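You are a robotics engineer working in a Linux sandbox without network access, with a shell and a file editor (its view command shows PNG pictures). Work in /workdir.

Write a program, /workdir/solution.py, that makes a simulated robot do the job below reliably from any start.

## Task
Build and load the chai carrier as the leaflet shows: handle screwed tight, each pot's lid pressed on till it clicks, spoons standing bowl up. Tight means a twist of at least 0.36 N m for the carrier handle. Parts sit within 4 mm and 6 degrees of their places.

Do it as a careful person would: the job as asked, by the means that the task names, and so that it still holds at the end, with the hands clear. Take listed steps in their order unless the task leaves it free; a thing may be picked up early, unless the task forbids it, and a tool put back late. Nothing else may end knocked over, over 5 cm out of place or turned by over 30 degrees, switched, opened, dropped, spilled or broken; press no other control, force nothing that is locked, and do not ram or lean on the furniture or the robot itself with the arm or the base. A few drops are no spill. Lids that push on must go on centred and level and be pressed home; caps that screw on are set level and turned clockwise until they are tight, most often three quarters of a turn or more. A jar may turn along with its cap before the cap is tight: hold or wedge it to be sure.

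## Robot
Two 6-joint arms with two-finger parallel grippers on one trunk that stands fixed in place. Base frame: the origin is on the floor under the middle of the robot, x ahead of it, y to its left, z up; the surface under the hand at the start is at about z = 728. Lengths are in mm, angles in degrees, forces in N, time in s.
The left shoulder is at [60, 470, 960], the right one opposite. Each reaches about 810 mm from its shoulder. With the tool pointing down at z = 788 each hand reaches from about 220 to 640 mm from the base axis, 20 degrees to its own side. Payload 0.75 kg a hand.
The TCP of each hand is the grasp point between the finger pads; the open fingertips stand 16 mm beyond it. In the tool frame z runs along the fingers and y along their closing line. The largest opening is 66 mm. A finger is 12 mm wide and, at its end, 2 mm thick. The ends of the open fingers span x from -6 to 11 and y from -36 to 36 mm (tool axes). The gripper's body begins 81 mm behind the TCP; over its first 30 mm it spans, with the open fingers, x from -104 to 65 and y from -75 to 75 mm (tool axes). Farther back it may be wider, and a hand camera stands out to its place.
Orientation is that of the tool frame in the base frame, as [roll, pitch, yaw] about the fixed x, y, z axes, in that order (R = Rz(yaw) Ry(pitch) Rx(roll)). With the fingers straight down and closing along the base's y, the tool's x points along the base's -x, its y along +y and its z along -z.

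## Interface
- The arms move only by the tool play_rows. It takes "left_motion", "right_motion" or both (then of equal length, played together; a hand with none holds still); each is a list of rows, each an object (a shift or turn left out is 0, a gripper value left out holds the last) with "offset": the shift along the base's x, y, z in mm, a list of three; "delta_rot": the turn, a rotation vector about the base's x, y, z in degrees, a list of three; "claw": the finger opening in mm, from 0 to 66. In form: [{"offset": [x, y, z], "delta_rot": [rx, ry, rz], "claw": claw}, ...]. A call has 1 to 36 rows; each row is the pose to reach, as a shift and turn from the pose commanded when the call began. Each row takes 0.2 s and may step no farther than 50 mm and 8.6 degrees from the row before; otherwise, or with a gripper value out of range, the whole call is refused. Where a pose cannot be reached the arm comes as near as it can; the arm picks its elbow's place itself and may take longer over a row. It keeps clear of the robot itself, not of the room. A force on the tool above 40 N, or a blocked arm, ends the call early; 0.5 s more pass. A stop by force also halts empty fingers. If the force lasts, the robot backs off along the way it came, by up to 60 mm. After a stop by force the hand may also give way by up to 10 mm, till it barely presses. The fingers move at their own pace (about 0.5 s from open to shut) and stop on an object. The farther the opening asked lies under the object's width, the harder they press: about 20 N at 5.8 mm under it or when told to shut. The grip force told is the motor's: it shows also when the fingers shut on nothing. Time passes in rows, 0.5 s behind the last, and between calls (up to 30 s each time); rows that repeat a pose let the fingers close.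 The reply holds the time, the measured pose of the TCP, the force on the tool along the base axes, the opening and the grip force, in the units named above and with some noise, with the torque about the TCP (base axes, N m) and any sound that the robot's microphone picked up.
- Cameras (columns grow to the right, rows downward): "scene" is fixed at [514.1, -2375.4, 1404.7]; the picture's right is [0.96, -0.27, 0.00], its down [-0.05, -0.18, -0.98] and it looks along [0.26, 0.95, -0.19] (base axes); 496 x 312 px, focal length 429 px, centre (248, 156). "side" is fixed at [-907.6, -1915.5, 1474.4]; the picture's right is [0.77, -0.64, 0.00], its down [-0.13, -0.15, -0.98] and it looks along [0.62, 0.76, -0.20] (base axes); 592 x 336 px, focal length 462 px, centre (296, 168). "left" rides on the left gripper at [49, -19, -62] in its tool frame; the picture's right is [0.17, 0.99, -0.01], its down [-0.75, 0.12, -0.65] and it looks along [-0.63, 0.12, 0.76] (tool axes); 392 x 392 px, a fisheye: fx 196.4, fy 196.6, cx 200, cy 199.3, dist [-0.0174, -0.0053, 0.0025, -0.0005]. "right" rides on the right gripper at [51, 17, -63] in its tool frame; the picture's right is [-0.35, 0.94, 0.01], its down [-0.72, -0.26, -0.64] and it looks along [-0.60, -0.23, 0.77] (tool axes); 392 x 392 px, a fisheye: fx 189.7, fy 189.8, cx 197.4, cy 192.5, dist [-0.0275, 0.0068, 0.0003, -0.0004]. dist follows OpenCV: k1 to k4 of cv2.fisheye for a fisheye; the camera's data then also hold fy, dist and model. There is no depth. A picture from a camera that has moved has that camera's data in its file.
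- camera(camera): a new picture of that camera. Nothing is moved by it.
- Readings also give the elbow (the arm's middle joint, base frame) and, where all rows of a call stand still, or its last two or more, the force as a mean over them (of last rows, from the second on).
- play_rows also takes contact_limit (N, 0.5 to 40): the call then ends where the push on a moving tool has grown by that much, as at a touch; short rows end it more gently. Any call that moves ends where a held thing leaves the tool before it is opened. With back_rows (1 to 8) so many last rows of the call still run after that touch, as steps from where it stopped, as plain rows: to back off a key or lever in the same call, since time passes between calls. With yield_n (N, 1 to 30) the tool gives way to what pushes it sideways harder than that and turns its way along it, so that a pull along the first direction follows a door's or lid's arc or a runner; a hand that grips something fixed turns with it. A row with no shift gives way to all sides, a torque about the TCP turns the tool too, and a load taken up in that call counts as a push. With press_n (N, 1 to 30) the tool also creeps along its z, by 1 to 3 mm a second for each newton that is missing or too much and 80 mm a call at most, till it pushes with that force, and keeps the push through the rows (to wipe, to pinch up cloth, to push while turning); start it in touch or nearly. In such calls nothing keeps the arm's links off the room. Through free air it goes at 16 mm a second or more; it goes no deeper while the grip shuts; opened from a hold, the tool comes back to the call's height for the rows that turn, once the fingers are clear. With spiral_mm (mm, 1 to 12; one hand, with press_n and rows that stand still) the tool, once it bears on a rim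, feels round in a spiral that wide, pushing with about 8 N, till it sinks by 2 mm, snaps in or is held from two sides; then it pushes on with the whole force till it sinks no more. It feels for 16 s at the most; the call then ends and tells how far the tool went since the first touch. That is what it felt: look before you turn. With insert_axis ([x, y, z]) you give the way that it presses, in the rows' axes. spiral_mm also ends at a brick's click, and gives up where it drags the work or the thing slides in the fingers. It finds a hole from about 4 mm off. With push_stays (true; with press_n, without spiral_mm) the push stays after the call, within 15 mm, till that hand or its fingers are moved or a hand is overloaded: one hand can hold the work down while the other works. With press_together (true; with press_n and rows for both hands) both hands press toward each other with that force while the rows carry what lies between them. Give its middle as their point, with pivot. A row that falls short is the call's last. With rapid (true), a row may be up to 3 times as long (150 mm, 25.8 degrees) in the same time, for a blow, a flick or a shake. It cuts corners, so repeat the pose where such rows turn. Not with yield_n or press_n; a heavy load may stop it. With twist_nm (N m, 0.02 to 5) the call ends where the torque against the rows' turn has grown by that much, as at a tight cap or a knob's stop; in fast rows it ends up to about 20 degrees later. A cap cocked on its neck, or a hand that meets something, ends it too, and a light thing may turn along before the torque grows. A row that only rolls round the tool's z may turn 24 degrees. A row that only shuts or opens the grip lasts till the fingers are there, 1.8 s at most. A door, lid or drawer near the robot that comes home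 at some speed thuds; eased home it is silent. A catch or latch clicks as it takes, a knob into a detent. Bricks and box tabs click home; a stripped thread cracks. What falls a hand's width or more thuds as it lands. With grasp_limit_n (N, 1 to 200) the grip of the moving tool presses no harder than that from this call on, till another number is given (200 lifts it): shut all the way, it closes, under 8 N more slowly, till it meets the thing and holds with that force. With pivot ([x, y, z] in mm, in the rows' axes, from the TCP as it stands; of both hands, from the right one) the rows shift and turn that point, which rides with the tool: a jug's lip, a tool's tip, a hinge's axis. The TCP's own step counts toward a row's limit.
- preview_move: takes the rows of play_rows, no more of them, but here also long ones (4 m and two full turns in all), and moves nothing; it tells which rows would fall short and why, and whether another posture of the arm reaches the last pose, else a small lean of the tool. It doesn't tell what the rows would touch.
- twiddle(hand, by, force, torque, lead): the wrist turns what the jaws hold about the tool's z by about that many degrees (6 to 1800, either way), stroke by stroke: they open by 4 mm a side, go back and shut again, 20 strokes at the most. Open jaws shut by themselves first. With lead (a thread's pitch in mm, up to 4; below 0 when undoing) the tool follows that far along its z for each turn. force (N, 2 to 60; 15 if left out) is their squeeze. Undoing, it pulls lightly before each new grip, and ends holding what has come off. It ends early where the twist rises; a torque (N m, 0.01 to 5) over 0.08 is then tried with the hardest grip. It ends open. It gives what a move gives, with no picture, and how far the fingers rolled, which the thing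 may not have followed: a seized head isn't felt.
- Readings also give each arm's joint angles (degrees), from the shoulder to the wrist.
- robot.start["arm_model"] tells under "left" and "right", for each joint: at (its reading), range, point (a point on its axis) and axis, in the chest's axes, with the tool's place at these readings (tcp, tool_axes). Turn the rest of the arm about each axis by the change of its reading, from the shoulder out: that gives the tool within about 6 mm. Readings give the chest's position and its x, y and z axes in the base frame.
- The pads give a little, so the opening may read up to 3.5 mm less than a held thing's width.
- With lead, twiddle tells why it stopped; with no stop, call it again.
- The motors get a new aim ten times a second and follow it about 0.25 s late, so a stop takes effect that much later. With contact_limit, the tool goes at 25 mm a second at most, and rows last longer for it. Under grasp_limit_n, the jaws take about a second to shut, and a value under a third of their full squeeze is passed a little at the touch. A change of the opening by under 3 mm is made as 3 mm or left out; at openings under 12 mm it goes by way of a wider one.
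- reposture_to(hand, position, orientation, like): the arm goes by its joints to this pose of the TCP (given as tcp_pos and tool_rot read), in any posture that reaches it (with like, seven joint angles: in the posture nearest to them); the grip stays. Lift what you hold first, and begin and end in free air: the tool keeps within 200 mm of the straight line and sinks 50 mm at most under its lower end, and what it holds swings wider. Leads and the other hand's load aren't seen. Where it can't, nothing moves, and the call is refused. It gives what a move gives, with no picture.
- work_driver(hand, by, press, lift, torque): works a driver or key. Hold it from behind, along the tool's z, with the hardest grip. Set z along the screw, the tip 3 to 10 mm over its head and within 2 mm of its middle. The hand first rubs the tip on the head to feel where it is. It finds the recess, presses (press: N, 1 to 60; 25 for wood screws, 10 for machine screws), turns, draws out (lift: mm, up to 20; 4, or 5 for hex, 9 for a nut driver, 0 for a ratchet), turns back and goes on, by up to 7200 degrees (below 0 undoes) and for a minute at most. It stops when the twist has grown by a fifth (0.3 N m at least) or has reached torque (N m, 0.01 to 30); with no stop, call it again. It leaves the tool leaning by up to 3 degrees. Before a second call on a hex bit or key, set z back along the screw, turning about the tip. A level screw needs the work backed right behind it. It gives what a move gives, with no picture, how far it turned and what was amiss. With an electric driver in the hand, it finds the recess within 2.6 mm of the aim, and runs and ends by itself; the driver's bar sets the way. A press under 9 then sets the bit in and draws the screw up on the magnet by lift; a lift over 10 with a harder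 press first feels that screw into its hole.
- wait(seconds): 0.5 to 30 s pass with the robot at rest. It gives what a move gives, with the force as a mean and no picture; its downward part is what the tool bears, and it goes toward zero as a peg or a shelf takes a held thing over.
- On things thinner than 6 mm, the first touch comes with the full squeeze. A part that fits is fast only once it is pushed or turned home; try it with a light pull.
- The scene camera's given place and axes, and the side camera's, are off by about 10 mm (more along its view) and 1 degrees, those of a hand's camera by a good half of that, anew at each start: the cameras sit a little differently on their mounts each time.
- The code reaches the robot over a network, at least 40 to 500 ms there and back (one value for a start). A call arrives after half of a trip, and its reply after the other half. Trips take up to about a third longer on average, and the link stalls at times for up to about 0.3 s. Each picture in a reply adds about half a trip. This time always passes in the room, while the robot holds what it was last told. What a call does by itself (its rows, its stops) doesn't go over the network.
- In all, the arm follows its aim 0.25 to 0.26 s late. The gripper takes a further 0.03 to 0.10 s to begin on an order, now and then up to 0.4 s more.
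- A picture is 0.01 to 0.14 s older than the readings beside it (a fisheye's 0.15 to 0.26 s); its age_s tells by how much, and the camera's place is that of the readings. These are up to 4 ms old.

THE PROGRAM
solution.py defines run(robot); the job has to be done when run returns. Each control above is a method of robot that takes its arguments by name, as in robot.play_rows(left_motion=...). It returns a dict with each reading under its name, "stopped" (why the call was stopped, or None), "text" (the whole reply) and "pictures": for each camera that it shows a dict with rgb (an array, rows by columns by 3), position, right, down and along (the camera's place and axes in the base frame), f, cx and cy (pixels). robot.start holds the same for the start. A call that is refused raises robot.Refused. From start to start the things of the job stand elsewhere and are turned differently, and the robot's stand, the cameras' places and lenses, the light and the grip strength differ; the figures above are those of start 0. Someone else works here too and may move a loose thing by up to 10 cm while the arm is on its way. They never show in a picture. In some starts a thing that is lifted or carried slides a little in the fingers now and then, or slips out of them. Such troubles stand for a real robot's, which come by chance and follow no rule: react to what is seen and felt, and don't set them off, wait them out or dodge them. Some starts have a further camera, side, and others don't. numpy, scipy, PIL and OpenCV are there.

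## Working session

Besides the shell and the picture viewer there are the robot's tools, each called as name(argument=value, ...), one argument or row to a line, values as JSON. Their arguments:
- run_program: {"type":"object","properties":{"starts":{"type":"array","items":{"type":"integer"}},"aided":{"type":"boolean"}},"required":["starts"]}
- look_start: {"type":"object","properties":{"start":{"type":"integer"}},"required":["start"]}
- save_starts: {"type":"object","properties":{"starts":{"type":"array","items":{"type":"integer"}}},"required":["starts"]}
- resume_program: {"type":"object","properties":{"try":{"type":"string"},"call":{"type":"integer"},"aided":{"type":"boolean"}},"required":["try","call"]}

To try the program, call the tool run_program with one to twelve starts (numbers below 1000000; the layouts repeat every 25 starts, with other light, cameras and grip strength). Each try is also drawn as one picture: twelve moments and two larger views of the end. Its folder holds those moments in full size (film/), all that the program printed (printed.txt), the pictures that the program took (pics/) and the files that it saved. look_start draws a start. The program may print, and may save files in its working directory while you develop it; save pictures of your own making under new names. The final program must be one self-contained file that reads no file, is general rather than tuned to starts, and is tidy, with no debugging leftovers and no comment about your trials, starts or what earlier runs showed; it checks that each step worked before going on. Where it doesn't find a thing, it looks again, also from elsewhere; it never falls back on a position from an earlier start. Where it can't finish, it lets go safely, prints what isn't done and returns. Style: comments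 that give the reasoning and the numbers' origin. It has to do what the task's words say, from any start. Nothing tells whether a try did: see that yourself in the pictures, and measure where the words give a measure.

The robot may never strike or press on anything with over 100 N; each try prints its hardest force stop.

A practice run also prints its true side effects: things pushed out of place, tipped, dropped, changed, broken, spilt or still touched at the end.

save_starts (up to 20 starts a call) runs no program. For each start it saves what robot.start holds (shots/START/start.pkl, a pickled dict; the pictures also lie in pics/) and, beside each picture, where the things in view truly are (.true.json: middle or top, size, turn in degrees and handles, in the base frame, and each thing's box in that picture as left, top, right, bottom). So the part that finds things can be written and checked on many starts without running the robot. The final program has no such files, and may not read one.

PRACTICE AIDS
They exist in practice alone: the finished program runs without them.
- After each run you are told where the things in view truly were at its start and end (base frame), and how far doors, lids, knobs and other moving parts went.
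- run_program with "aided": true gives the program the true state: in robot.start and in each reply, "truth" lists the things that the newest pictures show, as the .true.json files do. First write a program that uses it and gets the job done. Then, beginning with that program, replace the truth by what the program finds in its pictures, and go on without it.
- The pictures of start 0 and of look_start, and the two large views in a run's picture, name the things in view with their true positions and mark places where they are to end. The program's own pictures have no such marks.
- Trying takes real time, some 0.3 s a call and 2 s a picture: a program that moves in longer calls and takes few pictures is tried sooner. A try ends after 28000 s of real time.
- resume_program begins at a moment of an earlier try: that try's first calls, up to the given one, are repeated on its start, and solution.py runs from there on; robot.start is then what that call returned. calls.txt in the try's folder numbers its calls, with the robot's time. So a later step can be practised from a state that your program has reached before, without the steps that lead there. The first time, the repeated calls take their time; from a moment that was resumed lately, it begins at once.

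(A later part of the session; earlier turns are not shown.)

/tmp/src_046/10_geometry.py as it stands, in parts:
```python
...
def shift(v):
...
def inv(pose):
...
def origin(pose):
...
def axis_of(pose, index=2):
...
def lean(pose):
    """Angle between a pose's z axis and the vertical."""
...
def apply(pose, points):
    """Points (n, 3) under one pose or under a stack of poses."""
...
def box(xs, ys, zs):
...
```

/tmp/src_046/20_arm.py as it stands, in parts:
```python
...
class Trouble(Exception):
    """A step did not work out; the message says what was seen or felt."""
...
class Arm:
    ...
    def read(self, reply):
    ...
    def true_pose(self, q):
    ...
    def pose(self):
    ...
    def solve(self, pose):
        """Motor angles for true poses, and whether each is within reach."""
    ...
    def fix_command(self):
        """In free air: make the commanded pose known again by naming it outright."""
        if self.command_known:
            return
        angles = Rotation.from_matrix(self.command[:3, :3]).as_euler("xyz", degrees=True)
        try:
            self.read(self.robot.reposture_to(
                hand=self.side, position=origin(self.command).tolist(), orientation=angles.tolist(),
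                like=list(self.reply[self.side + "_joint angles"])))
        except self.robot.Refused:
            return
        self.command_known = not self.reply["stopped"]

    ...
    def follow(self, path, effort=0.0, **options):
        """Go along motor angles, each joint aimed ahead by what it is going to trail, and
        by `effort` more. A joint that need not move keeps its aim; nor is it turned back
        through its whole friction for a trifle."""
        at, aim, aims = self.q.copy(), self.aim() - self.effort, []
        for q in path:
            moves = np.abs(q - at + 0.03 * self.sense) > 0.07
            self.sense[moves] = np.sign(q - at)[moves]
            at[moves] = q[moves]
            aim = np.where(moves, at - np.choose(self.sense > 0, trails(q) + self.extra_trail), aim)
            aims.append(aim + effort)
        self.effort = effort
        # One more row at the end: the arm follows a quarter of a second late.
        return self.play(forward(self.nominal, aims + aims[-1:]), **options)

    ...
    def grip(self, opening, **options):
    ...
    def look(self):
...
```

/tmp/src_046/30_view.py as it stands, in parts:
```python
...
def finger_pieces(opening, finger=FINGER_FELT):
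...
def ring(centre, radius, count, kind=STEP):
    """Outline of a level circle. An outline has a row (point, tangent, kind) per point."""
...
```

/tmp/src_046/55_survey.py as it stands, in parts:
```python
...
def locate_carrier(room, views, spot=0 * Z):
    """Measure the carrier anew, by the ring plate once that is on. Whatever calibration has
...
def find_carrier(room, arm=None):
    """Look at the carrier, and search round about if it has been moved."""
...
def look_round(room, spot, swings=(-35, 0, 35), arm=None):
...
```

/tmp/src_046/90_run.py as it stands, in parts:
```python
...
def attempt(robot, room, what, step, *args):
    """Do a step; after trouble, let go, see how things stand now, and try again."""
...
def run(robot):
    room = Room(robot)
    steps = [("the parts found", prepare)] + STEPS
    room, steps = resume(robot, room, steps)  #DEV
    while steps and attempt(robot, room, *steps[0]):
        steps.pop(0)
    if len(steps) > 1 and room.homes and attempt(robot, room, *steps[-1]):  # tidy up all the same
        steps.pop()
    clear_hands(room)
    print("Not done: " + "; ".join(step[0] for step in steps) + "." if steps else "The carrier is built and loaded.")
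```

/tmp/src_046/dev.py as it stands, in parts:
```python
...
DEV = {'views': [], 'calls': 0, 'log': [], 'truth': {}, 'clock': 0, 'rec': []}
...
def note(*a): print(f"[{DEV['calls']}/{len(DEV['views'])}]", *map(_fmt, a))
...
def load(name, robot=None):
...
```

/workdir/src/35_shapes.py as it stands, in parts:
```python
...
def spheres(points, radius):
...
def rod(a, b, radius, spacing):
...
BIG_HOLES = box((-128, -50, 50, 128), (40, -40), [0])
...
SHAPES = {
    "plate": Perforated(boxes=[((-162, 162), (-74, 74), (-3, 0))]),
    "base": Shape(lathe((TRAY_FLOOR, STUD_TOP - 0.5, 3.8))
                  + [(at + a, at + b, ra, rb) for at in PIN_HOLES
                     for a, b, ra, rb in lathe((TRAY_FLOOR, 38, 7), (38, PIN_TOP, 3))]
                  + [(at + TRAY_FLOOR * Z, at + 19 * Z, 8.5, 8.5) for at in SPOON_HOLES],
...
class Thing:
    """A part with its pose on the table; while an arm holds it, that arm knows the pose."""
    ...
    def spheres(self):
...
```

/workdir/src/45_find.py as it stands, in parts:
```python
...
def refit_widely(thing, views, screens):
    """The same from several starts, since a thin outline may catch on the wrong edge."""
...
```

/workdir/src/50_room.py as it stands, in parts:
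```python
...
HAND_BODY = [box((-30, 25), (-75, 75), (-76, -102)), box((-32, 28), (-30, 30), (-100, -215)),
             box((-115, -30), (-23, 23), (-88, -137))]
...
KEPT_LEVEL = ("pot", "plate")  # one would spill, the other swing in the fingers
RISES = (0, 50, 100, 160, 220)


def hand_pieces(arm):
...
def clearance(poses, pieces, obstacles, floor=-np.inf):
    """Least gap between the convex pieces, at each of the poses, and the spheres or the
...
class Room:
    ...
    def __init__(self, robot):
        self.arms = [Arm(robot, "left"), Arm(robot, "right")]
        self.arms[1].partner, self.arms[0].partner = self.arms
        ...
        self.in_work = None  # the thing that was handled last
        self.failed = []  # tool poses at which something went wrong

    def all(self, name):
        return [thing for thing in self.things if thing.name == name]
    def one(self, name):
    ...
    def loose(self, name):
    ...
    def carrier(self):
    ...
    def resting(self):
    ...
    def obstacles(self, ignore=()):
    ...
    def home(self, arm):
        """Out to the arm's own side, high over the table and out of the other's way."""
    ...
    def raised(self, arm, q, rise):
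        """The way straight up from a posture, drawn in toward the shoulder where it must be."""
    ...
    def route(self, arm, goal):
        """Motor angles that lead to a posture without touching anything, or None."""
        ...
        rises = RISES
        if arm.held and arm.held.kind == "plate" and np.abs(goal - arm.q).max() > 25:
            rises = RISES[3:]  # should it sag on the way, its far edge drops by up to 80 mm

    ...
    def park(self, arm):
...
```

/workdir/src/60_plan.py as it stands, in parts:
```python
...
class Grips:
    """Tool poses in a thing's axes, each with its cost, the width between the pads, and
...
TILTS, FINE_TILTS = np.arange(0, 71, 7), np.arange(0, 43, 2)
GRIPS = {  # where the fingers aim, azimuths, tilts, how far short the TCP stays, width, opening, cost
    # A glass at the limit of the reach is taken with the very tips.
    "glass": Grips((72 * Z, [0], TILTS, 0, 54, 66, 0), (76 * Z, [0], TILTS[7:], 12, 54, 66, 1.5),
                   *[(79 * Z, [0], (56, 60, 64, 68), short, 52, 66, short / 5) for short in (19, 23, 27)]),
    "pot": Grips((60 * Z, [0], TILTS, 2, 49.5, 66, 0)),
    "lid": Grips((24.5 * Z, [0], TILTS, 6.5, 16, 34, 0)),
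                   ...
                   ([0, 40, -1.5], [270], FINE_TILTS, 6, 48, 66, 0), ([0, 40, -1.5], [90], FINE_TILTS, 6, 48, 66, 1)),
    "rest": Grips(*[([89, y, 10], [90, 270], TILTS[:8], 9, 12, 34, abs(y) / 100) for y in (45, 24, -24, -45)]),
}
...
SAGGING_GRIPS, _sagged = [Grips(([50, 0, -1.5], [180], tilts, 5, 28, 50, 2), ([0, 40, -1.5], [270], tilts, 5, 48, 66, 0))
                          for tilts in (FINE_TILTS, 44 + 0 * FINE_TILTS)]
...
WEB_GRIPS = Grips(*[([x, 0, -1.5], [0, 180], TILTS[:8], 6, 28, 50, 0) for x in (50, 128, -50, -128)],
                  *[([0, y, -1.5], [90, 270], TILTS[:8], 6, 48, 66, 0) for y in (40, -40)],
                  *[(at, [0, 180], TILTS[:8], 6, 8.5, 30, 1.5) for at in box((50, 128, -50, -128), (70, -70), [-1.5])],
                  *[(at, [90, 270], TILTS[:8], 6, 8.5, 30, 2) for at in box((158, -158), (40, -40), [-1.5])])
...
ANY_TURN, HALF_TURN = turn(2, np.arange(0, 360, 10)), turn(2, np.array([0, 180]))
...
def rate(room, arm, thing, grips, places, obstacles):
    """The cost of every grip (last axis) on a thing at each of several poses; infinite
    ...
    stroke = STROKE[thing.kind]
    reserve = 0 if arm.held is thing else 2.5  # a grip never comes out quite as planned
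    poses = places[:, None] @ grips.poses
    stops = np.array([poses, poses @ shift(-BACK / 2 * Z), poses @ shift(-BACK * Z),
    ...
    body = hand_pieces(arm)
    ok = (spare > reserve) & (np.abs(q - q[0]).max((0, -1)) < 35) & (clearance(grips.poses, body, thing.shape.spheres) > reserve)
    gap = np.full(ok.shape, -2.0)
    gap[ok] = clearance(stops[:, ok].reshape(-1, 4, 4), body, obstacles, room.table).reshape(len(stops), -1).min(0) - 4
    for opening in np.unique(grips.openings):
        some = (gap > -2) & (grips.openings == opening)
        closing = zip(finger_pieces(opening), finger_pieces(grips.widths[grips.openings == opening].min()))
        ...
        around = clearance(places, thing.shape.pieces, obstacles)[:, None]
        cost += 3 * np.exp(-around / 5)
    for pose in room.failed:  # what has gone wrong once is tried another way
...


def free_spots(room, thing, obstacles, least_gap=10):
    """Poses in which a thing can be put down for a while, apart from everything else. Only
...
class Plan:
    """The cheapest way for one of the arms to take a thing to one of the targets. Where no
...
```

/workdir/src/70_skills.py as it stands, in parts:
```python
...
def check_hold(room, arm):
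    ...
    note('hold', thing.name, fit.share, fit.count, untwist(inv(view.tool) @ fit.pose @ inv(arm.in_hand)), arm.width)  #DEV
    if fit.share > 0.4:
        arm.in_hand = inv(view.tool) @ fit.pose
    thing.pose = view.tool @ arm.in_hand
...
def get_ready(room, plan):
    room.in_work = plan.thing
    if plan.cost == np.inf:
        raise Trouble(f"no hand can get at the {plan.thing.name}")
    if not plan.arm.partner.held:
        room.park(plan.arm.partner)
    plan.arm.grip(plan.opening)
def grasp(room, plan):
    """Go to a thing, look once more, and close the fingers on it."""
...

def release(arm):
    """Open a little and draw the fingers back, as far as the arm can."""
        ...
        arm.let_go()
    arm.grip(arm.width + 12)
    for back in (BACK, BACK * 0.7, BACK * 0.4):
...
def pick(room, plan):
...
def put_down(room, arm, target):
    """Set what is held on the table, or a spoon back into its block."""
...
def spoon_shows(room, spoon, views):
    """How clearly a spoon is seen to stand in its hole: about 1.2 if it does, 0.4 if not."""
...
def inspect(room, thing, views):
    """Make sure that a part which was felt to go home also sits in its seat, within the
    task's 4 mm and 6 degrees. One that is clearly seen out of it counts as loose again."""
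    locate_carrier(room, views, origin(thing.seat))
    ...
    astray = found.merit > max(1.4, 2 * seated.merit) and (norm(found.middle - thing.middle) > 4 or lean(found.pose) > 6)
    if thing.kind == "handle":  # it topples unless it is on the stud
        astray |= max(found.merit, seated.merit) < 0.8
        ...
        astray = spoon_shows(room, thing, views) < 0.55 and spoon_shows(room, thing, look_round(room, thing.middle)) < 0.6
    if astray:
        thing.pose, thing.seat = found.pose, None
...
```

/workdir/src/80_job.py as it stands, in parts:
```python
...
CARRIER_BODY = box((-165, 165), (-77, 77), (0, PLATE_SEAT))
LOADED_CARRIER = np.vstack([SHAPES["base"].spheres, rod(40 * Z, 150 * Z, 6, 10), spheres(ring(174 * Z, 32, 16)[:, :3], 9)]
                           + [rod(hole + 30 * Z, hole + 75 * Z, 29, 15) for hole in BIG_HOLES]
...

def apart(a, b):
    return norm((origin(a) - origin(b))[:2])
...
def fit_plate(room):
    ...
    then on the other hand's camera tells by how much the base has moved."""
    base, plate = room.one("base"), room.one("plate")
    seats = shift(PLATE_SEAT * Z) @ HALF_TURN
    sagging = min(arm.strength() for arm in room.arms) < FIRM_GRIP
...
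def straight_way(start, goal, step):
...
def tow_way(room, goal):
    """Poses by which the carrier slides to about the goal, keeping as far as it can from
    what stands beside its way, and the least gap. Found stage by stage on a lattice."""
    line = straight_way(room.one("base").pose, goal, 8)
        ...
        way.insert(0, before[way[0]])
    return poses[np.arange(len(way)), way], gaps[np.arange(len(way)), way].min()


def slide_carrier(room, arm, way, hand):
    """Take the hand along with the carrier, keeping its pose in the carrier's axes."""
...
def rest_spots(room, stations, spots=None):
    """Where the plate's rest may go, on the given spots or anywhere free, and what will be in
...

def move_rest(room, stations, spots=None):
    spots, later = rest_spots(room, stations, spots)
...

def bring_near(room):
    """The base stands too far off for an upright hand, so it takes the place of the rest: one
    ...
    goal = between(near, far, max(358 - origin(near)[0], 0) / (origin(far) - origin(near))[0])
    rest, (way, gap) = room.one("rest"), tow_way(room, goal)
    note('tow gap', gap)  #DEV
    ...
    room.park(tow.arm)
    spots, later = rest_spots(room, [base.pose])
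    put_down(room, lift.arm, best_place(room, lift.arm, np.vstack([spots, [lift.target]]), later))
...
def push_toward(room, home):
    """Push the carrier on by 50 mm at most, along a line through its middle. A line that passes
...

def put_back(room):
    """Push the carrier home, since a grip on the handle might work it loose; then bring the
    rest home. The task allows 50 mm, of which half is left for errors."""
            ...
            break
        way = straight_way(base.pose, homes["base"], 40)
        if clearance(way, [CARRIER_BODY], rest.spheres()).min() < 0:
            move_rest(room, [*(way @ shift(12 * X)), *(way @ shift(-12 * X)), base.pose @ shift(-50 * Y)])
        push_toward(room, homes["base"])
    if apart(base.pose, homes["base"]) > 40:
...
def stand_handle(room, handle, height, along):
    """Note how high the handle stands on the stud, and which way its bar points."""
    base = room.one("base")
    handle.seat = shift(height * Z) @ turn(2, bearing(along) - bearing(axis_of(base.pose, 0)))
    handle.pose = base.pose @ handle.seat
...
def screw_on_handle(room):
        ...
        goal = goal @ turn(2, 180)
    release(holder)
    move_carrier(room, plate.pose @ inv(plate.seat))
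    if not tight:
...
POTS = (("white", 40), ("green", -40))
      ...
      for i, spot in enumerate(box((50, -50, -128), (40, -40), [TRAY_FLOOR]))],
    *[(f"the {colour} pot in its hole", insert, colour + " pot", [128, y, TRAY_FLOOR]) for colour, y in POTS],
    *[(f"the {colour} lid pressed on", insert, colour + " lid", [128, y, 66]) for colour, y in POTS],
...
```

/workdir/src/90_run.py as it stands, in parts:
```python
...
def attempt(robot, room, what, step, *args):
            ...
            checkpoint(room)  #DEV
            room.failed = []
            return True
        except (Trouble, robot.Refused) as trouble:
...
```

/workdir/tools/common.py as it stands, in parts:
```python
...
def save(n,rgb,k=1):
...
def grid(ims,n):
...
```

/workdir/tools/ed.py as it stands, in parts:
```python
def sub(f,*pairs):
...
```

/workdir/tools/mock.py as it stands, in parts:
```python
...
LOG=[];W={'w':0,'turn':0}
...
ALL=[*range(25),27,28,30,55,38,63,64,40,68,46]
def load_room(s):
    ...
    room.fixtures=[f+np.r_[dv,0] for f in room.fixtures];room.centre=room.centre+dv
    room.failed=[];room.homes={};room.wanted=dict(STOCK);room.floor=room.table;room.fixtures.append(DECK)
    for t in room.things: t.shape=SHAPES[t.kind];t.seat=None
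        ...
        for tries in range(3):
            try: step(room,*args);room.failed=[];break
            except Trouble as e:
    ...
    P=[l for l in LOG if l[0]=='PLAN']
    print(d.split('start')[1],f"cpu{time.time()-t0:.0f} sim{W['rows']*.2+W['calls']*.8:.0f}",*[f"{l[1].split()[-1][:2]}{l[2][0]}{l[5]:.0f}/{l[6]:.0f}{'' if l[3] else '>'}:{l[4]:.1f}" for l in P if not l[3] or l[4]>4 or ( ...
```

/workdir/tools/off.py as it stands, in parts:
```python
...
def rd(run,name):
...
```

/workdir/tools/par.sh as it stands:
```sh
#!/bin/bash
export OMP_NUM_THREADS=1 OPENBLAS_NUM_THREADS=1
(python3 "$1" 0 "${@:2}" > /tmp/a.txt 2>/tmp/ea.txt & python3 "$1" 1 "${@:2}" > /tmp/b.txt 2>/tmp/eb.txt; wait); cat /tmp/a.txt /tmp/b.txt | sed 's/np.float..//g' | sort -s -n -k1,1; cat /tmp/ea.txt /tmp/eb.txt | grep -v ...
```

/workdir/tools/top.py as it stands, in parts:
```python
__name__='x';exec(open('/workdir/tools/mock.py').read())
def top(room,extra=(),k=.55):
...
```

View /workdir/view/a.png

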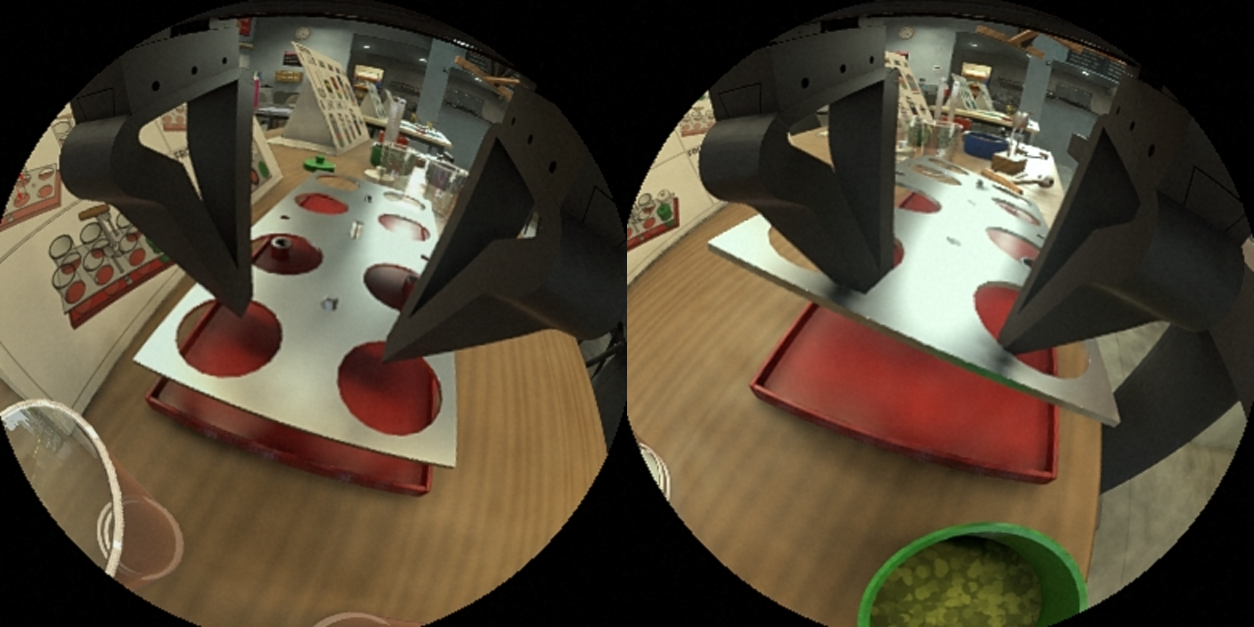

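```bash
cd /workdir/tools && cat > x.py <<'EOF'
from ed import *
sub('20_arm.py','''        at, aim, aims = self.q.copy(),''','''        self.fix_command()
        at, aim, aims = self.q.copy(),''',
 '"""In free air: make the commanded pose known again','"""Make the commanded pose known again')
sub('60_plan.py','''    reserve = 0 if arm.held is thing else 2.5  # a grip never comes out quite as planned
''','''    reserve = min(room.reserve, 0) if arm.held is thing else room.reserve
''','ok = (spare > reserve) &','ok = (spare > max(reserve, 0)) &')
sub('50_room.py','''        self.failed = []  # tool poses at which something went wrong
''','''        self.failed = []  # tool poses at which something went wrong
        self.reserve = RESERVE
''','''RISES = (0, 50, 100, 160, 220)
''','''RISES = (0, 50, 100, 160, 220)
RESERVE = 2.5  # room that a plan leaves, since a grip never comes out quite as planned
''')
sub('tools/mock.py','room.failed=[];room.homes={}','room.reserve=RESERVE;room.failed=[];room.homes={}')
EOF
python3 x.py; cat >> top.py <<'EOF'
def ck(run,n):
    room=rd(run,f'ck_{n}')[1];room.reserve=RESERVE;room.failed=[]
    for t in room.things: t.shape=SHAPES[t.kind]
    room.arms[1].partner,room.arms[0].partner=room.arms
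    for a in room.arms: a.robot=types.SimpleNamespace(Refused=KeyError)
    W.update(turn=0,rows=0,calls=0)
    return room
EOF
cat > e2.py <<'EOF'
import sys;sys.argv=sys.argv[:1]
exec(open('/workdir/tools/top.py').read())
room=ck('047_start159',16);base,rest=room.one('base'),room.one('rest')
G=Grips(*[([89, y, 10], [90, 270], np.arange(0,60,3.5), 9, 12, 34, abs(y) / 100) for y in (45, 24,10,-10, -24, -45)])
G2=Grips(*[([x, 0, 3], [0,180], np.arange(0,60,3.5), 14, 12, 34, 0) for x in (0,30,60)])
for room.reserve in (2.5,.5,-1):
  print(room.reserve,[[ (int(np.isfinite(t).sum()),t.min().round(1)) for arm in room.arms for t in [rate(room,arm,rest,g,rest.pose@HALF_TURN,room.obstacles([rest]))]] for g in (GRIPS['rest'],G,G2)])
room=ck('047_start159',10)
for room.reserve in (2.5,.5,-1):
  for c,y in POTS:
    t0=time.time();p=Plan(room,room.one(c+' pot'),room.one('base').pose@shift([128,y,4])@ANY_TURN,relay=True);print(room.reserve,c,p.cost,p.final,p.arm.side,origin(p.target),180-lean(p.grip),time.time()-t0)
room.reserve=2.5;pot=room.one('white pot');now=room.obstacles([pot]);S=free_spots(room,pot,now);print(len(S))
for s in S:
    c=[rate(room,a,pot,GRIPS['pot'],s@ANY_TURN[::2],now).min(0) for a in room.arms]
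    if all(np.isfinite(k).any() for k in c): print(origin(s),[np.nonzero(np.isfinite(k))[0] for k in c])
EOF
python3 e2.py | sed 's/np.float..//g'
```

```text
2.5 [[(0, (inf)), (0, (inf))], [(5, (2.0)), (0, (inf))], [(0, (inf)), (0, (inf))]]
0.5 [[(1, (2.4)), (0, (inf))], [(10, (2.0)), (0, (inf))], [(0, (inf)), (1, (3.2))]]
-1 [[(237, (2.4)), (232, (2.5))], [(786, (2.0)), (767, (2.5))], [(432, (2.5)), (412, (2.5))]]
2.5 white inf True left [ 446.48 -171.65  734.34] 0.0 6.358410358428955
2.5 green inf True left [ 366.56 -168.14  734.34] 0.0 6.084585189819336
0.5 white 3.715507439374728 True right [ 446.48 -171.65  734.34] 42.0 0.25571537017822266
0.5 green 8.022170561380895 False left [553.74  -3.54 729.34] 28.0 6.227822780609131
-1 white 2.296380500046685 True left [ 446.48 -171.65  734.34] 7.000000000000028 0.2534487247467041
-1 green 2.543518536678742 True right [ 366.56 -168.14  734.34] 0.0 0.20875763893127441
181
```

```bash
cd /workdir && for k in glass pot lid sleeve handle; do echo -n "$k: "; cat runs/0{38,39,4[0-9]}_*/printed.txt | grep -a "INSPECT" | grep -a "$k " | sed 's/.*INSPECT//; s/white//; s/green//' | awk '{m=$2>$3?$2:$3; print m}' | sort -n | awk '{a[NR]=$1} END{printf "n=%d  ",NR; for(i=1;i<=10&&i<=NR;i++) printf "%s ",a[i]; print ""}'; done
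```

```text
glass: n=120  0.7 0.84 1.26 1.36 1.38 1.42 1.43 1.49 1.5 1.56 
pot: n=40  1.52 1.71 1.76 1.83 1.85 1.87 1.92 1.93 1.93 1.96 
lid: n=40  0.82 1.02 1.15 1.15 1.2 1.24 1.26 1.27 1.27 1.28 
sleeve: n=47  1.69 1.77 1.77 1.8 1.82 1.85 1.87 1.87 1.87 1.88 
handle: n=21  0.44 1.31 1.31 1.41 1.44 1.5 1.5 1.53 1.73 1.74 
```

```bash
cd /workdir/tools && cat > x.py <<'EOF'
from ed import *
sub('60_plan.py','gap = np.full(ok.shape, -2.0)','gap = np.full(ok.shape, reserve - 2.0)','some = (gap > -2) &','some = (gap > reserve - 2) &',
 '([89, y, 10], [90, 270], TILTS[:8], 9,','([89, y, 10], [90, 270], np.arange(0, 50, 4), 9,',
 '9, 12, 34, abs(y) / 100) for y in (45, 24, -24, -45)]),','9, 12, 34, abs(y) / 100)\n                    for y in (45, 24, -24, -45)]),')
sub('50_room.py','if arm.held and arm.held.kind == "plate" and','if arm.held and arm.held.kind in ("plate", "rest") and')
sub('70_skills.py',
 '''    if fit.share > 0.4:
''','''    if fit.share > 0.4 and thing.kind != "rest":  # that one may sag: the table will right it
''',
 '''    if plan.cost == np.inf:
        raise Trouble(f"no hand can get at the {plan.thing.name}")
''','''    if plan.cost == np.inf:
        room.reserve = max(room.reserve - 1.75, -1)  # next time, less room will do
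        raise Trouble(f"no hand can get at the {plan.thing.name}")
''',
 'def release(arm):','def release(arm, wider=12):','arm.grip(arm.width + 12)','arm.grip(arm.width + wider)',
 ('''    if thing.kind == "handle":  # it topples unless''','''    if astray:'''),
 '''    if thing.kind == "spoon":  # it topples unless it is in its hole, so it only has to show
        note('spoon shows', spoon_shows(room, thing, views))  #DEV
        astray = spoon_shows(room, thing, views) < 0.55 and spoon_shows(room, thing, look_round(room, thing.middle)) < 0.6
    elif thing.kind != "lid" and max(found.merit, seated.merit) < 1.1:  # a lid's click is proof enough
        astray = refit_widely(thing, look_round(room, thing.middle), room.resting()).merit < 1
''',
 '''One that is clearly seen out of it counts as loose again."""''','''One that is seen out of it, or is not seen from elsewhere
    either, counts as loose again."""''')
sub('90_run.py','            room.failed = []\n','            room.failed, room.reserve = [], RESERVE\n')
sub('80_job.py',
 ('def move_rest(room, stations, spots=None):','def bring_near(room):'),
 '''def move_rest(room, stations, spots=None, needed=True):
    spots, later = rest_spots(room, stations, spots)
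    plan = Plan(room, room.one("rest"), spots, later=later)
    if needed or plan.cost < 4:
        pick(room, plan)
        put_down(room, plan.arm, plan.target)


def tow_plan(room, arm, way):
    plate = room.one("plate")
    others = room.obstacles(room.carrier() + room.all("rest"))
    return Plan(room, plate, way[-1:] @ plate.seat, [arm], others, grips=WEB_GRIPS)


def tow(room, arm, way):
    """Pull the carrier along by its plate. Should the fingers lose it, they take it anew,
    since half way the carrier leaves no spot for the rest in the other hand."""
    base, goal = room.one("base"), way[-1]
    for _ in range(3):
        try:
            grasp(room, tow_plan(room, arm, way))
            slide_carrier(room, arm, way, inv(way[0]) @ arm.pose)
        except Trouble as trouble:
            print(f"While pulling the carrier: {trouble}.")
            room.failed.append(arm.pose)
        release(arm, 20)
        if not locate_carrier(room, [arm.look()]):
            find_carrier(room, arm)
        if apart(base.pose, goal) < 25:
            return
        way = tow_way(room, goal)
    raise Trouble("the carrier does not come along")


''',
 ('    rest, (way, gap) = room.one("rest")','    spots, later = rest_spots(room, [base.pose])'),
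 '''    rest, way = room.one("rest"), tow_way(room, goal)
    if apart(way[0], way[-1]) < 25:
        return
    spots, later = rest_spots(room, way[-1:])
    lift = min((Plan(room, rest, spots, [arm], later) for arm in room.arms),
               key=lambda plan: plan.cost + tow_plan(room, plan.arm.partner, way).cost)
    pick(room, lift)
    room.park(lift.arm)
    tow(room, lift.arm.partner, way)
    room.park(lift.arm.partner)
''',
 '''    base, plate = room.one("base"), room.one("plate")
    if not room.homes:''','''    base = room.one("base")
    if not room.homes:''',
 'what stands beside its way, and the least gap. Found','what stands beside its way. Found',
 '''    return poses[np.arange(len(way)), way], gaps[np.arange(len(way)), way].min()
''','''    note('tow gap', gaps[np.arange(len(way)), way].min())  #DEV
    return poses[np.arange(len(way)), way]
''',
 ('def put_back(room):','    """Push the carrier home'),
 '''def clear_way(room, needed=True):
    """Take the rest out of the carrier's way home. This is tried as soon as the glasses have
    left room for it, since pots are handed from arm to arm on that ground."""
    base, rest = room.one("base"), room.one("rest")
    way = straight_way(base.pose, room.homes["base"], 40)
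    if clearance(way, [CARRIER_BODY], rest.spheres()).min() < 0:
        move_rest(room, [*(way @ shift(12 * X)), *(way @ shift(-12 * X)), base.pose @ shift(-50 * Y)], needed=needed)


def put_back(room):
''',
 ('        way = straight_way(base.pose, homes["base"], 40)\n','        push_toward(room, homes["base"])'),'        clear_way(room)\n',
 '    release(holder)\n','    release(holder, 20)\n',
 '''    *[(f"the {colour} pot in its hole"''','''    ("the plate's rest out of the way", clear_way, False),
    *[(f"the {colour} pot in its hole"''')
EOF
python3 x.py; cd ..; ./build.sh exp/full.py; grep -n "def rest_spots" -A12 src/80_job.py
```

```text
150:def rest_spots(room, stations, spots=None):
151-    """Where the plate's rest may go, on the given spots or anywhere free, and what will be in
152-    the way there once the loaded carrier is at the stations."""
153-    rest = room.one("rest")
154-    later = np.vstack([room.obstacles(room.carrier() + [rest])]
155-                      + [spheres(apply(pose, LOADED_CARRIER[:, :3]), LOADED_CARRIER[:, 3]) for pose in stations])
156-    if spots is None:
157-        spots = free_spots(room, rest, later, 4)
158-    return (spots[:, None] @ HALF_TURN).reshape(-1, 4, 4), later
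159-
160-
161-def move_rest(room, stations, spots=None, needed=True):
162-    spots, later = rest_spots(room, stations, spots)
```

```bash
cd /workdir/tools && cat > x.py <<'EOF'
from ed import *
sub('80_job.py','''        spots = free_spots(room, rest, later, 4)
''','''        spots = free_spots(room, rest, later, 4)
    if not len(spots):
        raise Trouble("there is no free spot for the rest")
''')
sub('90_run.py','    while steps and attempt(robot, room, *steps[0]):\n','    while steps and (attempt(robot, room, *steps[0]) or steps[0][1] is clear_way):  # that one can wait\n')
sub('tools/mock.py',"try: step(room,*args);room.failed=[];break","try: step(room,*args);room.failed=[];room.reserve=RESERVE;break",
 "*[f'push{l[1][0]}{l[2]:.1f}' for l in LOG if l[0]=='PUSH']","*[f'push{l[1][0]}{l[2]:.1f}' for l in LOG if l[0]=='PUSH' and l[2]>3]","if l[0]=='tow gap']","if l[0]=='tow gap' and l[1]<8]","l[4]>4 or","l[4]>5 or")
EOF
python3 x.py; cd ..; ./build.sh exp/full.py; (export GRIP=33; tools/par.sh tools/mock.py > /tmp/mock33.txt 2>&1) 
```

```text
Still running in the background as job /tmp/bash_jobs.1000/b5654e487227 (pid 15840).
```

```bash
cut -c1-260 /tmp/mock33.txt
```

```text
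0 cpu55 sim975 pol28/28>:4.8 
1 cpu61 sim996 pol28/28>:5.2 pol7/7>:5.5 gap6 
2 cpu46 sim956 slr28/28>:4.9 
3 cpu58 sim1001 slr14/14>:5.4 pol21/21>:5.0 
4 cpu59 sim1010 pol28/28>:5.0 
5 cpu58 sim973 slr14/14>:4.9 
6 cpu66 sim1024 pol35/35>:5.0 pol28/28>:4.8 
7 cpu63 sim1013 pol0/0>:3.9 pol7/7>:3.9 
8 cpu54 sim998 har32/70:5.4 
9 cpu83 sim1039 har1/0>:10.6 pol14/14>:5.5 pushr9.8 
10 cpu59 sim990 slr14/14>:4.6 
11 cpu44 sim955 
12 cpu60 sim971 slr0/0>:4.8 pushr7.0 
13 cpu49 sim998 slr0/0>:5.2 pll34/34:5.6 
14 cpu74 sim1014 har37/56:5.1 pol7/7>:4.4 pol0/0>:4.9 
15 cpu65 sim946 pol21/21>:5.0 
16 cpu60 sim947 slr7/7>:4.1 har14/76:5.6 pushr5.7 
17 cpu72 sim999 slr0/0>:4.6 har14/77:5.1 pol21/21>:5.1 
18 cpu47 sim995 pol0/0>:3.8 gap6 
19 cpu58 sim965 slr7/7>:4.0 
20 cpu53 sim990 glr0/0>:0.2 pol28/28>:4.7 
21 cpu28 sim469 har2/90:6.3 gll0/0:inf gll0/0:inf gll0/0:inf [glass 1 in its: no hand can get at the glass @fetch>pick>grasp>grasp>get_ready] [glass 1 in its: no hand can get at the glass @fetch>pick>grasp>grasp>get_ready] [glass 1 in its: no hand can get at t
22 cpu57 sim982 pol7/7>:3.7 
23 cpu79 sim1007 pol14/14>:4.3 pol7/7>:3.9 
24 cpu42 sim959 
27 cpu67 sim960 pol42/42>:4.6 spl1/0:inf [the far spoon : no hand can get at the spoon @fetch>pick>grasp>grasp>get_ready] 
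28 cpu59 sim1022 slr14/14>:5.4 pol35/35>:5.0 
30 cpu54 sim973 har9/84:6.3 gll35/35>:4.5 [the handle scr: no free way for the right arm @grasp>grasp>travel] 
38 cpu42 sim966 pol0/0>:4.9 
40 cpu39 sim972 pol28/28>:5.8 
46 cpu78 sim981 slr7/7>:4.9 har2/90:6.5 gll56/56:7.4 
55 cpu32 sim930 
63 cpu51 sim948 har15/76:5.4 
64 cpu63 sim967 slr21/21>:4.2 [the carrier wi: no free way for the right arm @put_down>travel] 
68 cpu51 sim977 pol35/35>:5.6 spr41/40>:8.9 gap6 
```

```bash
cd /workdir/tools && cat > e2.py <<'EOF'
import sys;sys.argv=sys.argv[:1]
exec(open('/workdir/tools/top.py').read())
ims=[]
for n in (64,30):
    room=load(f'/tmp/fail{n}.pkl');arm=room.arms[1];goal=arm.solve(room.failed[-1])[0]
    pieces = finger_pieces(arm.width) + hand_pieces(arm)
    if arm.held: pieces += [apply(arm.in_hand, piece) for piece in arm.held.shape.pieces]
    print(n,origin(arm.pose),arm.q,origin(room.failed[-1]),goal,origin(arm.partner.pose),[len(room.raised(arm,goal,r)) for r in RISES])
    print([clearance(room.failed[-1][None],[p],room.obstacles(),room.floor)[0].round() for p in pieces])
    ex=[]
    if arm.held:
        ex=[Thing(arm.held.name,room.failed[-1]@arm.in_hand)];k=arm.held.kind;arm.held.kind='x';r=room.route(arm,goal);print(r is not None and origin(arm.true_pose(np.array(r)))[::3].round().tolist());arm.held.kind=k
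    ims.append(top(room,ex))
save('a',grid(ims,2))
EOF
python3 e2.py | sed 's/np.float..//g'
```

```text
64 [ 360.  -410.1 1009.9] [ 12.3  -15.77 117.24  -1.86  68.89  -4.72] [ 610.12 -190.79  759.88] [ 26.57  61.75  46.43   1.71  60.65 -21.47] [ 360.   409.9 1009.9] [0, 3, 6, 9, 12]
[(22.0), (22.0), (22.0), (30.0), (30.0), (22.0), (20.0), (17.0), (20.0)]
[[360.0, -410.0, 1010.0], [411.0, -385.0, 1013.0], [459.0, -356.0, 1008.0], [503.0, -324.0, 993.0], [541.0, -291.0, 970.0], [573.0, -257.0, 939.0], [596.0, -223.0, 902.0], [610.0, -191.0, 860.0], [610.0, -191.0, 800.0], [610.0, -191.0, 760.0]]
30 [331.53  37.19 861.97] [ 80.45  67.9   47.98 -77.22  94.4  -68.78] [ 369.29 -122.21  820.68] [ 43.3   26.7  101.24  16.71  41.29 127.14] [ 360.1  410.  1010. ] [0, 3, 6, 9, 11]
[(30.0), (30.0), (30.0), (30.0), (22.0), (30.0)]
```

View /workdir/view/a.png

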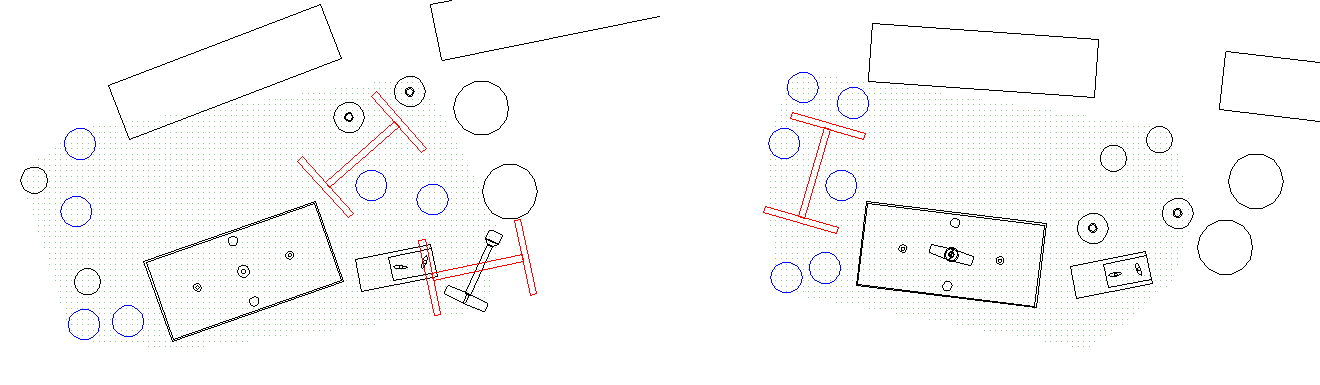

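```bash
cd /workdir/tools && cat > x.py <<'EOF'
from ed import *
sub('80_job.py',('LOADED_CARRIER = np.vstack','def apart(a, b):'),'''

''',
 ('def rest_spots(room, stations, spots=None):','    if spots is None:'),
 '''def rest_spots(room, stations, spots=None):
    """Where the plate's rest may go, on the given spots or anywhere free, and what will be in
    the way when it is taken from there: the carrier at the stations, with its handle and with
    the glasses, or with the pots too if the glasses are in by now."""
    rest, filled = room.one("rest"), BIG_HOLES[:6 if room.loose("glass") else 8]
    load = np.vstack([SHAPES["base"].spheres, rod(40 * Z, 150 * Z, 6, 10), spheres(ring(174 * Z, 32, 16)[:, :3], 9)]
                     + [rod(hole + 30 * Z, hole + 80 * Z, 33, 15) for hole in filled])
    later = np.vstack([room.obstacles(room.carrier() + [rest])]
                      + [spheres(apply(pose, load[:, :3]), load[:, 3]) for pose in stations])
''','needed or plan.cost < 4:','needed or plan.cost < np.inf:')
sub('60_plan.py','cost += 3 * np.exp(-around / 5)','cost += 4 * np.exp(-around / 8)')
sub('50_room.py','''        if arm.held and arm.held.kind in ("plate", "rest") and np.abs(goal - arm.q).max() > 25:
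            rises = RISES[3:]  # should it sag on the way, its far edge drops by up to 80 mm
''','''        if arm.held and np.abs(goal - arm.q).max() > 25:  # should these sag on the way, they drop by 80 and 40 mm
            rises = RISES[{"plate": 3, "rest": 2}.get(arm.held.kind, 0):]
''')
sub('tools/mock.py',"if not l[3] or l[4]>5 or","if (not l[3] and l[4]>6) or l[4]>6 or (l[1]=='rest' and l[4]>2.5) or")
EOF
python3 x.py; cd ..; ./build.sh exp/full.py; (export GRIP=25; tools/par.sh tools/mock.py > /tmp/mock33.txt 2>&1) 
```

```text
Still running in the background as job /tmp/bash_jobs.1000/c42721ed3e9e (pid 16053).
```

```bash
sed 's/cpu[0-9]* sim[0-9]* //' /tmp/mock33.txt | cut -c1-200 | awk 'NF>1'
```

```text
0 pushl6.2 
While clearing the left hand: the plate cannot be placed as it is held.
While clearing the left hand: the plate cannot be placed as it is held.
While clearing the right hand: the plate cannot be placed as it is held.
While clearing the right hand: the plate cannot be placed as it is held.
While clearing the left hand: the plate cannot be placed as it is held.
While clearing the left hand: the plate cannot be placed as it is held.
While clearing the left hand: the plate cannot be placed as it is held.
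While clearing the left hand: the plate cannot be placed as it is held.
1 rel12/12:3.0 rel0/0:2.5 gap6 
2 [the ring plate: no free way for the left arm @sink_plate>travel] [the ring plate: no hand can get at the plate @get_ready] [the ring plate: no hand can get at the plate @get_ready] FAIL
3 rer0/0:3.2 rer0/0:3.1 
4 rer4/4:2.6 
5 rer32/32:4.7 rer32/32:5.8 rer32/32:5.7 
7 rel4/4:3.4 rel0/0:3.1 
8 rel8/8:3.1 rel4/4:3.3 
9 har1/0>:10.7 rel0/0:3.2 pushr4.4 
10 rer4/4:2.7 rel12/12:2.9 
11 rer0/0:2.5 rer0/0:3.4 rer0/0:2.6 
12 rer4/4:2.5 rer8/8:4.9 rer0/0:3.7 
13 rer4/4:2.6 rer12/12:3.9 
14 rer4/4:2.8 rer0/0:2.8 
15 rer0/0:2.8 rel0/0:inf rel0/0:inf rel0/0:inf [the carrier an: no hand can get at the rest @clear_way>move_rest>pick>grasp>grasp>get_ready] [the carrier an: no hand can get at the rest @clear_way>mov
16 rer0/0:3.0 rer0/0:2.9 
17 rer0/0:2.8 
18 rel0/0:3.6 rel0/0:4.2 rel0/0:2.5 gap6 
19 rer0/0:3.1 rer0/0:2.6 rer0/0:2.5 
20 rel20/20:4.8 rel28/28:3.8 rel12/12:3.3 
21 har2/90:6.3 gll0/0:inf gll0/0:inf gll0/0:inf [glass 1 in its: no hand can get at the glass @fetch>pick>grasp>grasp>get_ready] [glass 1 in its: no hand can get at the glass @fetch>pick>grasp>grasp>g
22 rel12/12:3.5 rel16/16:3.6 rel0/0:2.6 
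23 rel8/8:4.6 rel0/0:3.1 
24 rel4/4:2.6 rel4/4:2.7 
27 spl1/0:inf [the far spoon : no hand can get at the spoon @fetch>pick>grasp>grasp>get_ready] 
28 rel4/4:2.6 rel0/0:2.8 [the ring plate: no free way for the right arm @sink_plate>travel] 
30 rel0/0:2.6 har9/84:6.3 [the handle scr: no free way for the right arm @grasp>grasp>travel] 
38 rel0/0:3.1 rel4/4:2.9 pol42/42>:6.4 
40 rel4/4:2.6 rel4/4:2.5 pol28/28>:6.0 
46 rer12/12:3.1 har2/90:6.5 gll56/56:7.4 rer8/8:3.2 rer0/0:2.5 
55 rel4/4:3.0 
63 rer0/0:2.6 rer0/0:3.1 [the ring plate: no free way for the left arm @sink_plate>travel] 
64 [the ring plate: no free way for the left arm @sink_plate>travel] [the ring plate: no hand can get at the plate @get_ready] [the ring plate: no hand can get at the plate @get_ready] FAIL
68 rer12/12:3.2 rer12/12:3.5 gap6 
```

```bash
cd /workdir/tools && cat > e2.py <<'EOF'
import sys;sys.argv=sys.argv[:1]
exec(open('/workdir/tools/top.py').read())
ims=[]
for n in (2,28,63,64):
    room=load(f'/tmp/fail{n}.pkl');arm=[a for a in room.arms if a.held][0];goal=arm.solve(room.failed[-1])[0]
    pieces = finger_pieces(arm.width) + hand_pieces(arm)
    pieces += [apply(arm.in_hand, piece) for piece in arm.held.shape.pieces]
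    print(n,origin(arm.pose).round(),arm.q.round(),origin(room.failed[-1]).round(),goal.round(),[len(room.raised(arm,goal,r)) for r in RISES],[len(room.raised(arm,arm.q,r)) for r in RISES])
    print([clearance(room.failed[-1][None],[p],room.obstacles(),room.floor)[0].round() for p in pieces],[clearance(arm.pose[None],[p],room.obstacles(),room.floor)[0].round() for p in pieces])
    R=RISES;RISES=(0,0,0,100,130,160);r=room.route(arm,goal);print(r is not None and origin(arm.true_pose(np.array(r)))[::3].round().tolist());RISES=R
room=load('/tmp/fail15.pkl');ims.append(top(room));room.reserve=2.5
base,rest=room.one('base'),room.one('rest')
way = straight_way(base.pose, room.homes["base"], 40)
spots,later=rest_spots(room,[*(way @ shift(12 * X)), *(way @ shift(-12 * X)), base.pose @ shift(-50 * Y)])
print(len(spots),origin(rest.pose))
for arm in room.arms:
    t=rate(room,arm,rest,GRIPS['rest'],rest.pose@HALF_TURN,room.obstacles([rest]));p=rate(room,arm,rest,GRIPS['rest'],spots,later)
    print(arm.side,np.isfinite(t).sum(),t.min(),np.isfinite(p).sum(),p.min())
ims.append(top(load('/tmp/fail2.pkl')))
save('a',grid(ims,2))
EOF
python3 e2.py | sed 's/np.float..//g'
```

```text
2 [389. 150. 824.] [-35.  47.  68. -21.  90. -38.] [502. 135. 829.] [-48.  36.  94.  67.  35.  85.] [0, 3, 5, 8, 11] [0, 3, 6, 9, 12]
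[(30.0), (30.0), (30.0), (30.0), (30.0), (30.0), (30.0)] [(30.0), (30.0), (30.0), (30.0), (30.0), (30.0), (28.0)]
[[389.0, 150.0, 824.0], [389.0, 150.0, 874.0], [389.0, 150.0, 924.0], [367.0, 183.0, 926.0], [363.0, 225.0, 928.0], [385.0, 263.0, 931.0], [428.0, 279.0, 934.0], [475.0, 264.0, 937.0], [506.0, 218.0, 936.0], [508.0, 157.0, 931.0], [502.0, 135.0, 896.0], [502.0, 135.0, 846.0]]
28 [408. -72. 830.] [46. 49. 58.  6. 80. 44.] [502. -36. 833.] [ 56.  51.  64. -51.  52. -94.] [0, 3, 6, 9, 12] [0, 3, 5, 9, 12]
[(30.0), (30.0), (30.0), (30.0), (30.0), (30.0), (30.0)] [(30.0), (30.0), (30.0), (30.0), (30.0), (30.0), (28.0)]
[[408.0, -72.0, 830.0], [408.0, -72.0, 880.0], [408.0, -72.0, 930.0], [388.0, -107.0, 933.0], [386.0, -143.0, 944.0], [405.0, -170.0, 958.0], [440.0, -178.0, 972.0], [478.0, -161.0, 980.0], [504.0, -122.0, 980.0], [510.0, -71.0, 971.0], [502.0, -36.0, 944.0], [502.0, -36.0, 889.0], [502.0, -36.0, 833.0]]
63 [353.  40. 827.] [-49.  49.  58. -19.  83. -50.] [464.  32. 831.] [-58.  46.  74.  48.  49.  87.] [0, 3, 5, 8, 12] [0, 3, 6, 8, 12]
[(30.0), (30.0), (30.0), (30.0), (30.0), (30.0), (30.0)] [(30.0), (30.0), (30.0), (30.0), (30.0), (30.0), (30.0)]
[[353.0, 40.0, 827.0], [353.0, 40.0, 883.0], [353.0, 40.0, 939.0], [340.0, 61.0, 955.0], [332.0, 99.0, 954.0], [345.0, 135.0, 957.0], [377.0, 158.0, 961.0], [419.0, 157.0, 963.0], [455.0, 130.0, 959.0], [471.0, 85.0, 948.0], [464.0, 32.0, 931.0], [464.0, 32.0, 881.0], [464.0, 32.0, 831.0]]
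64 [381. 114. 817.] [-41.  43.  74. -18.  76. -56.] [492. 125. 820.] [-53.  46.  75.  53.  62.  70.] [0, 3, 6, 9, 12] [0, 3, 5, 8, 11]
[(30.0), (30.0), (30.0), (30.0), (30.0), (30.0), (30.0)] [(30.0), (30.0), (30.0), (30.0), (30.0), (30.0), (30.0)]
[[381.0, 114.0, 817.0], [381.0, 114.0, 872.0], [381.0, 114.0, 928.0], [361.0, 133.0, 944.0], [345.0, 169.0, 944.0], [353.0, 206.0, 946.0], [385.0, 229.0, 949.0], [429.0, 227.0, 948.0], [468.0, 196.0, 940.0], [489.0, 145.0, 925.0], [492.0, 125.0, 886.0], [492.0, 125.0, 836.0]]
260 [559.47 -67.08 718.53]
left 0 inf 19857 0.9807348652619585
right 0 inf 2029 1.0478709174648224
```

View /workdir/view/a.png

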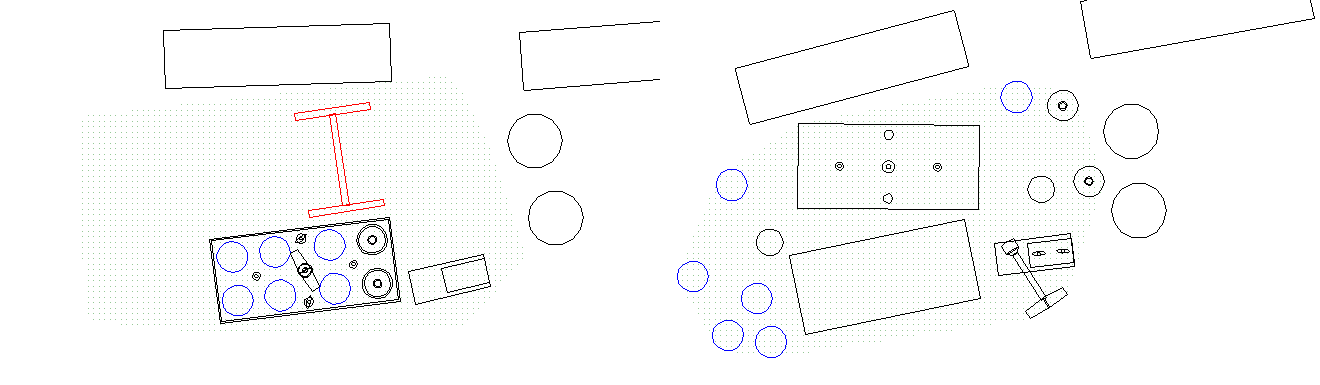

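```bash
cd /workdir/tools && cat > e2.py <<'EOF'
import sys;k=int(sys.argv[1]);sys.argv=sys.argv[:1]
exec(open('/workdir/tools/top.py').read())
for n in ALL[k::2]:
    room=load_room(n);plate=room.one('plate');base=room.one('base');out=[]
    room.things.remove(room.one('sleeve'));now=room.obstacles([plate])
    T=base.pose@shift(41*Z)@HALF_TURN
    if axis_of(T[0],0)@axis_of(plate.pose,0)<0: T=T[::-1]
    for g in (GRIPS['plate'],SAGGING_GRIPS):
      for bx in (-104,-115):
        HAND_BODY[2]=box((bx, -30), (-23, 23), (-88, -137))
        t=np.hstack([rate(room,a,plate,g,plate.pose@HALF_TURN,now)+g.costs/2 for a in room.arms]);p=np.hstack([rate(room,a,plate,g.ends,T,now)+g.ends.costs/2 for a in room.arms])
        out.append(f'{(t+p).min():.1f}/{(t+p[::-1]).min():.1f}')
    print(n,*out,flush=True)
EOF
./par.sh e2.py | awk '{printf "%s | ", $0} NR%2==0{print ""}'
```

```text
0 2.5/3.9 2.5/3.9 3.2/2.9 5.2/2.9 | 1 1.8/inf 2.1/inf 2.7/2.9 2.7/2.9 | 
2 1.2/1.3 1.2/1.3 3.1/2.6 5.9/2.6 | 3 1.6/2.4 1.7/2.4 2.7/2.9 2.8/2.9 | 
4 3.6/inf 3.6/inf 2.6/3.0 2.7/3.0 | 5 2.0/2.8 2.0/2.8 2.9/2.8 2.9/2.8 | 
6 2.4/inf 2.4/inf 2.7/3.1 2.9/3.1 | 7 1.7/1.2 1.7/1.2 5.4/2.5 8.0/2.5 | 
8 1.9/1.9 2.2/1.9 2.7/2.6 2.8/2.6 | 9 2.9/inf 2.9/inf 2.7/3.2 2.8/3.2 | 
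10 1.4/1.3 1.4/1.3 2.7/2.4 3.5/2.4 | 11 2.3/inf 3.0/inf 2.6/2.8 2.7/2.8 | 
12 3.8/inf 3.8/inf 2.8/3.1 3.0/3.1 | 13 3.0/inf 5.6/inf 2.6/3.1 2.6/3.1 | 
14 3.0/inf 3.0/inf 3.2/3.2 3.2/3.2 | 15 3.2/inf 3.2/inf 3.2/2.8 5.5/2.8 | 
16 1.3/1.3 1.3/1.3 3.4/2.6 5.7/2.6 | 17 1.8/inf 2.1/inf 2.6/2.9 2.6/2.9 | 
18 2.1/2.7 2.2/2.7 2.8/2.7 2.8/2.7 | 19 1.6/1.5 1.6/1.5 3.0/2.7 3.1/2.7 | 
20 1.8/1.5 1.8/1.5 2.9/2.6 2.9/2.6 | 21 4.3/inf 4.3/inf 2.8/3.2 2.8/3.2 | 
22 2.1/inf 2.1/inf 2.8/2.8 2.8/2.8 | 23 1.4/1.5 1.4/1.5 2.9/2.8 3.0/2.8 | 
24 3.7/inf 3.7/inf 2.7/2.8 2.7/2.8 | 27 3.0/2.9 3.0/2.9 2.6/2.7 2.7/2.7 | 
28 2.3/2.2 2.7/2.2 2.6/2.6 2.7/2.6 | 30 2.0/inf 2.4/inf 2.5/inf 2.5/inf | 
38 2.1/inf 2.1/inf 2.6/2.9 2.6/2.9 | 40 2.0/inf 2.1/inf 2.7/3.0 2.7/3.0 | 
46 2.5/inf 2.5/inf 2.9/2.9 2.9/2.9 | 55 1.9/inf 1.9/inf 2.6/3.3 2.6/3.3 | 
63 3.1/1.5 3.1/1.5 4.8/2.5 4.8/2.5 | 64 1.2/1.2 1.2/1.2 3.1/2.3 5.4/2.3 | 
68 4.2/inf 4.2/inf 2.6/3.5 2.7/3.5 | 
```

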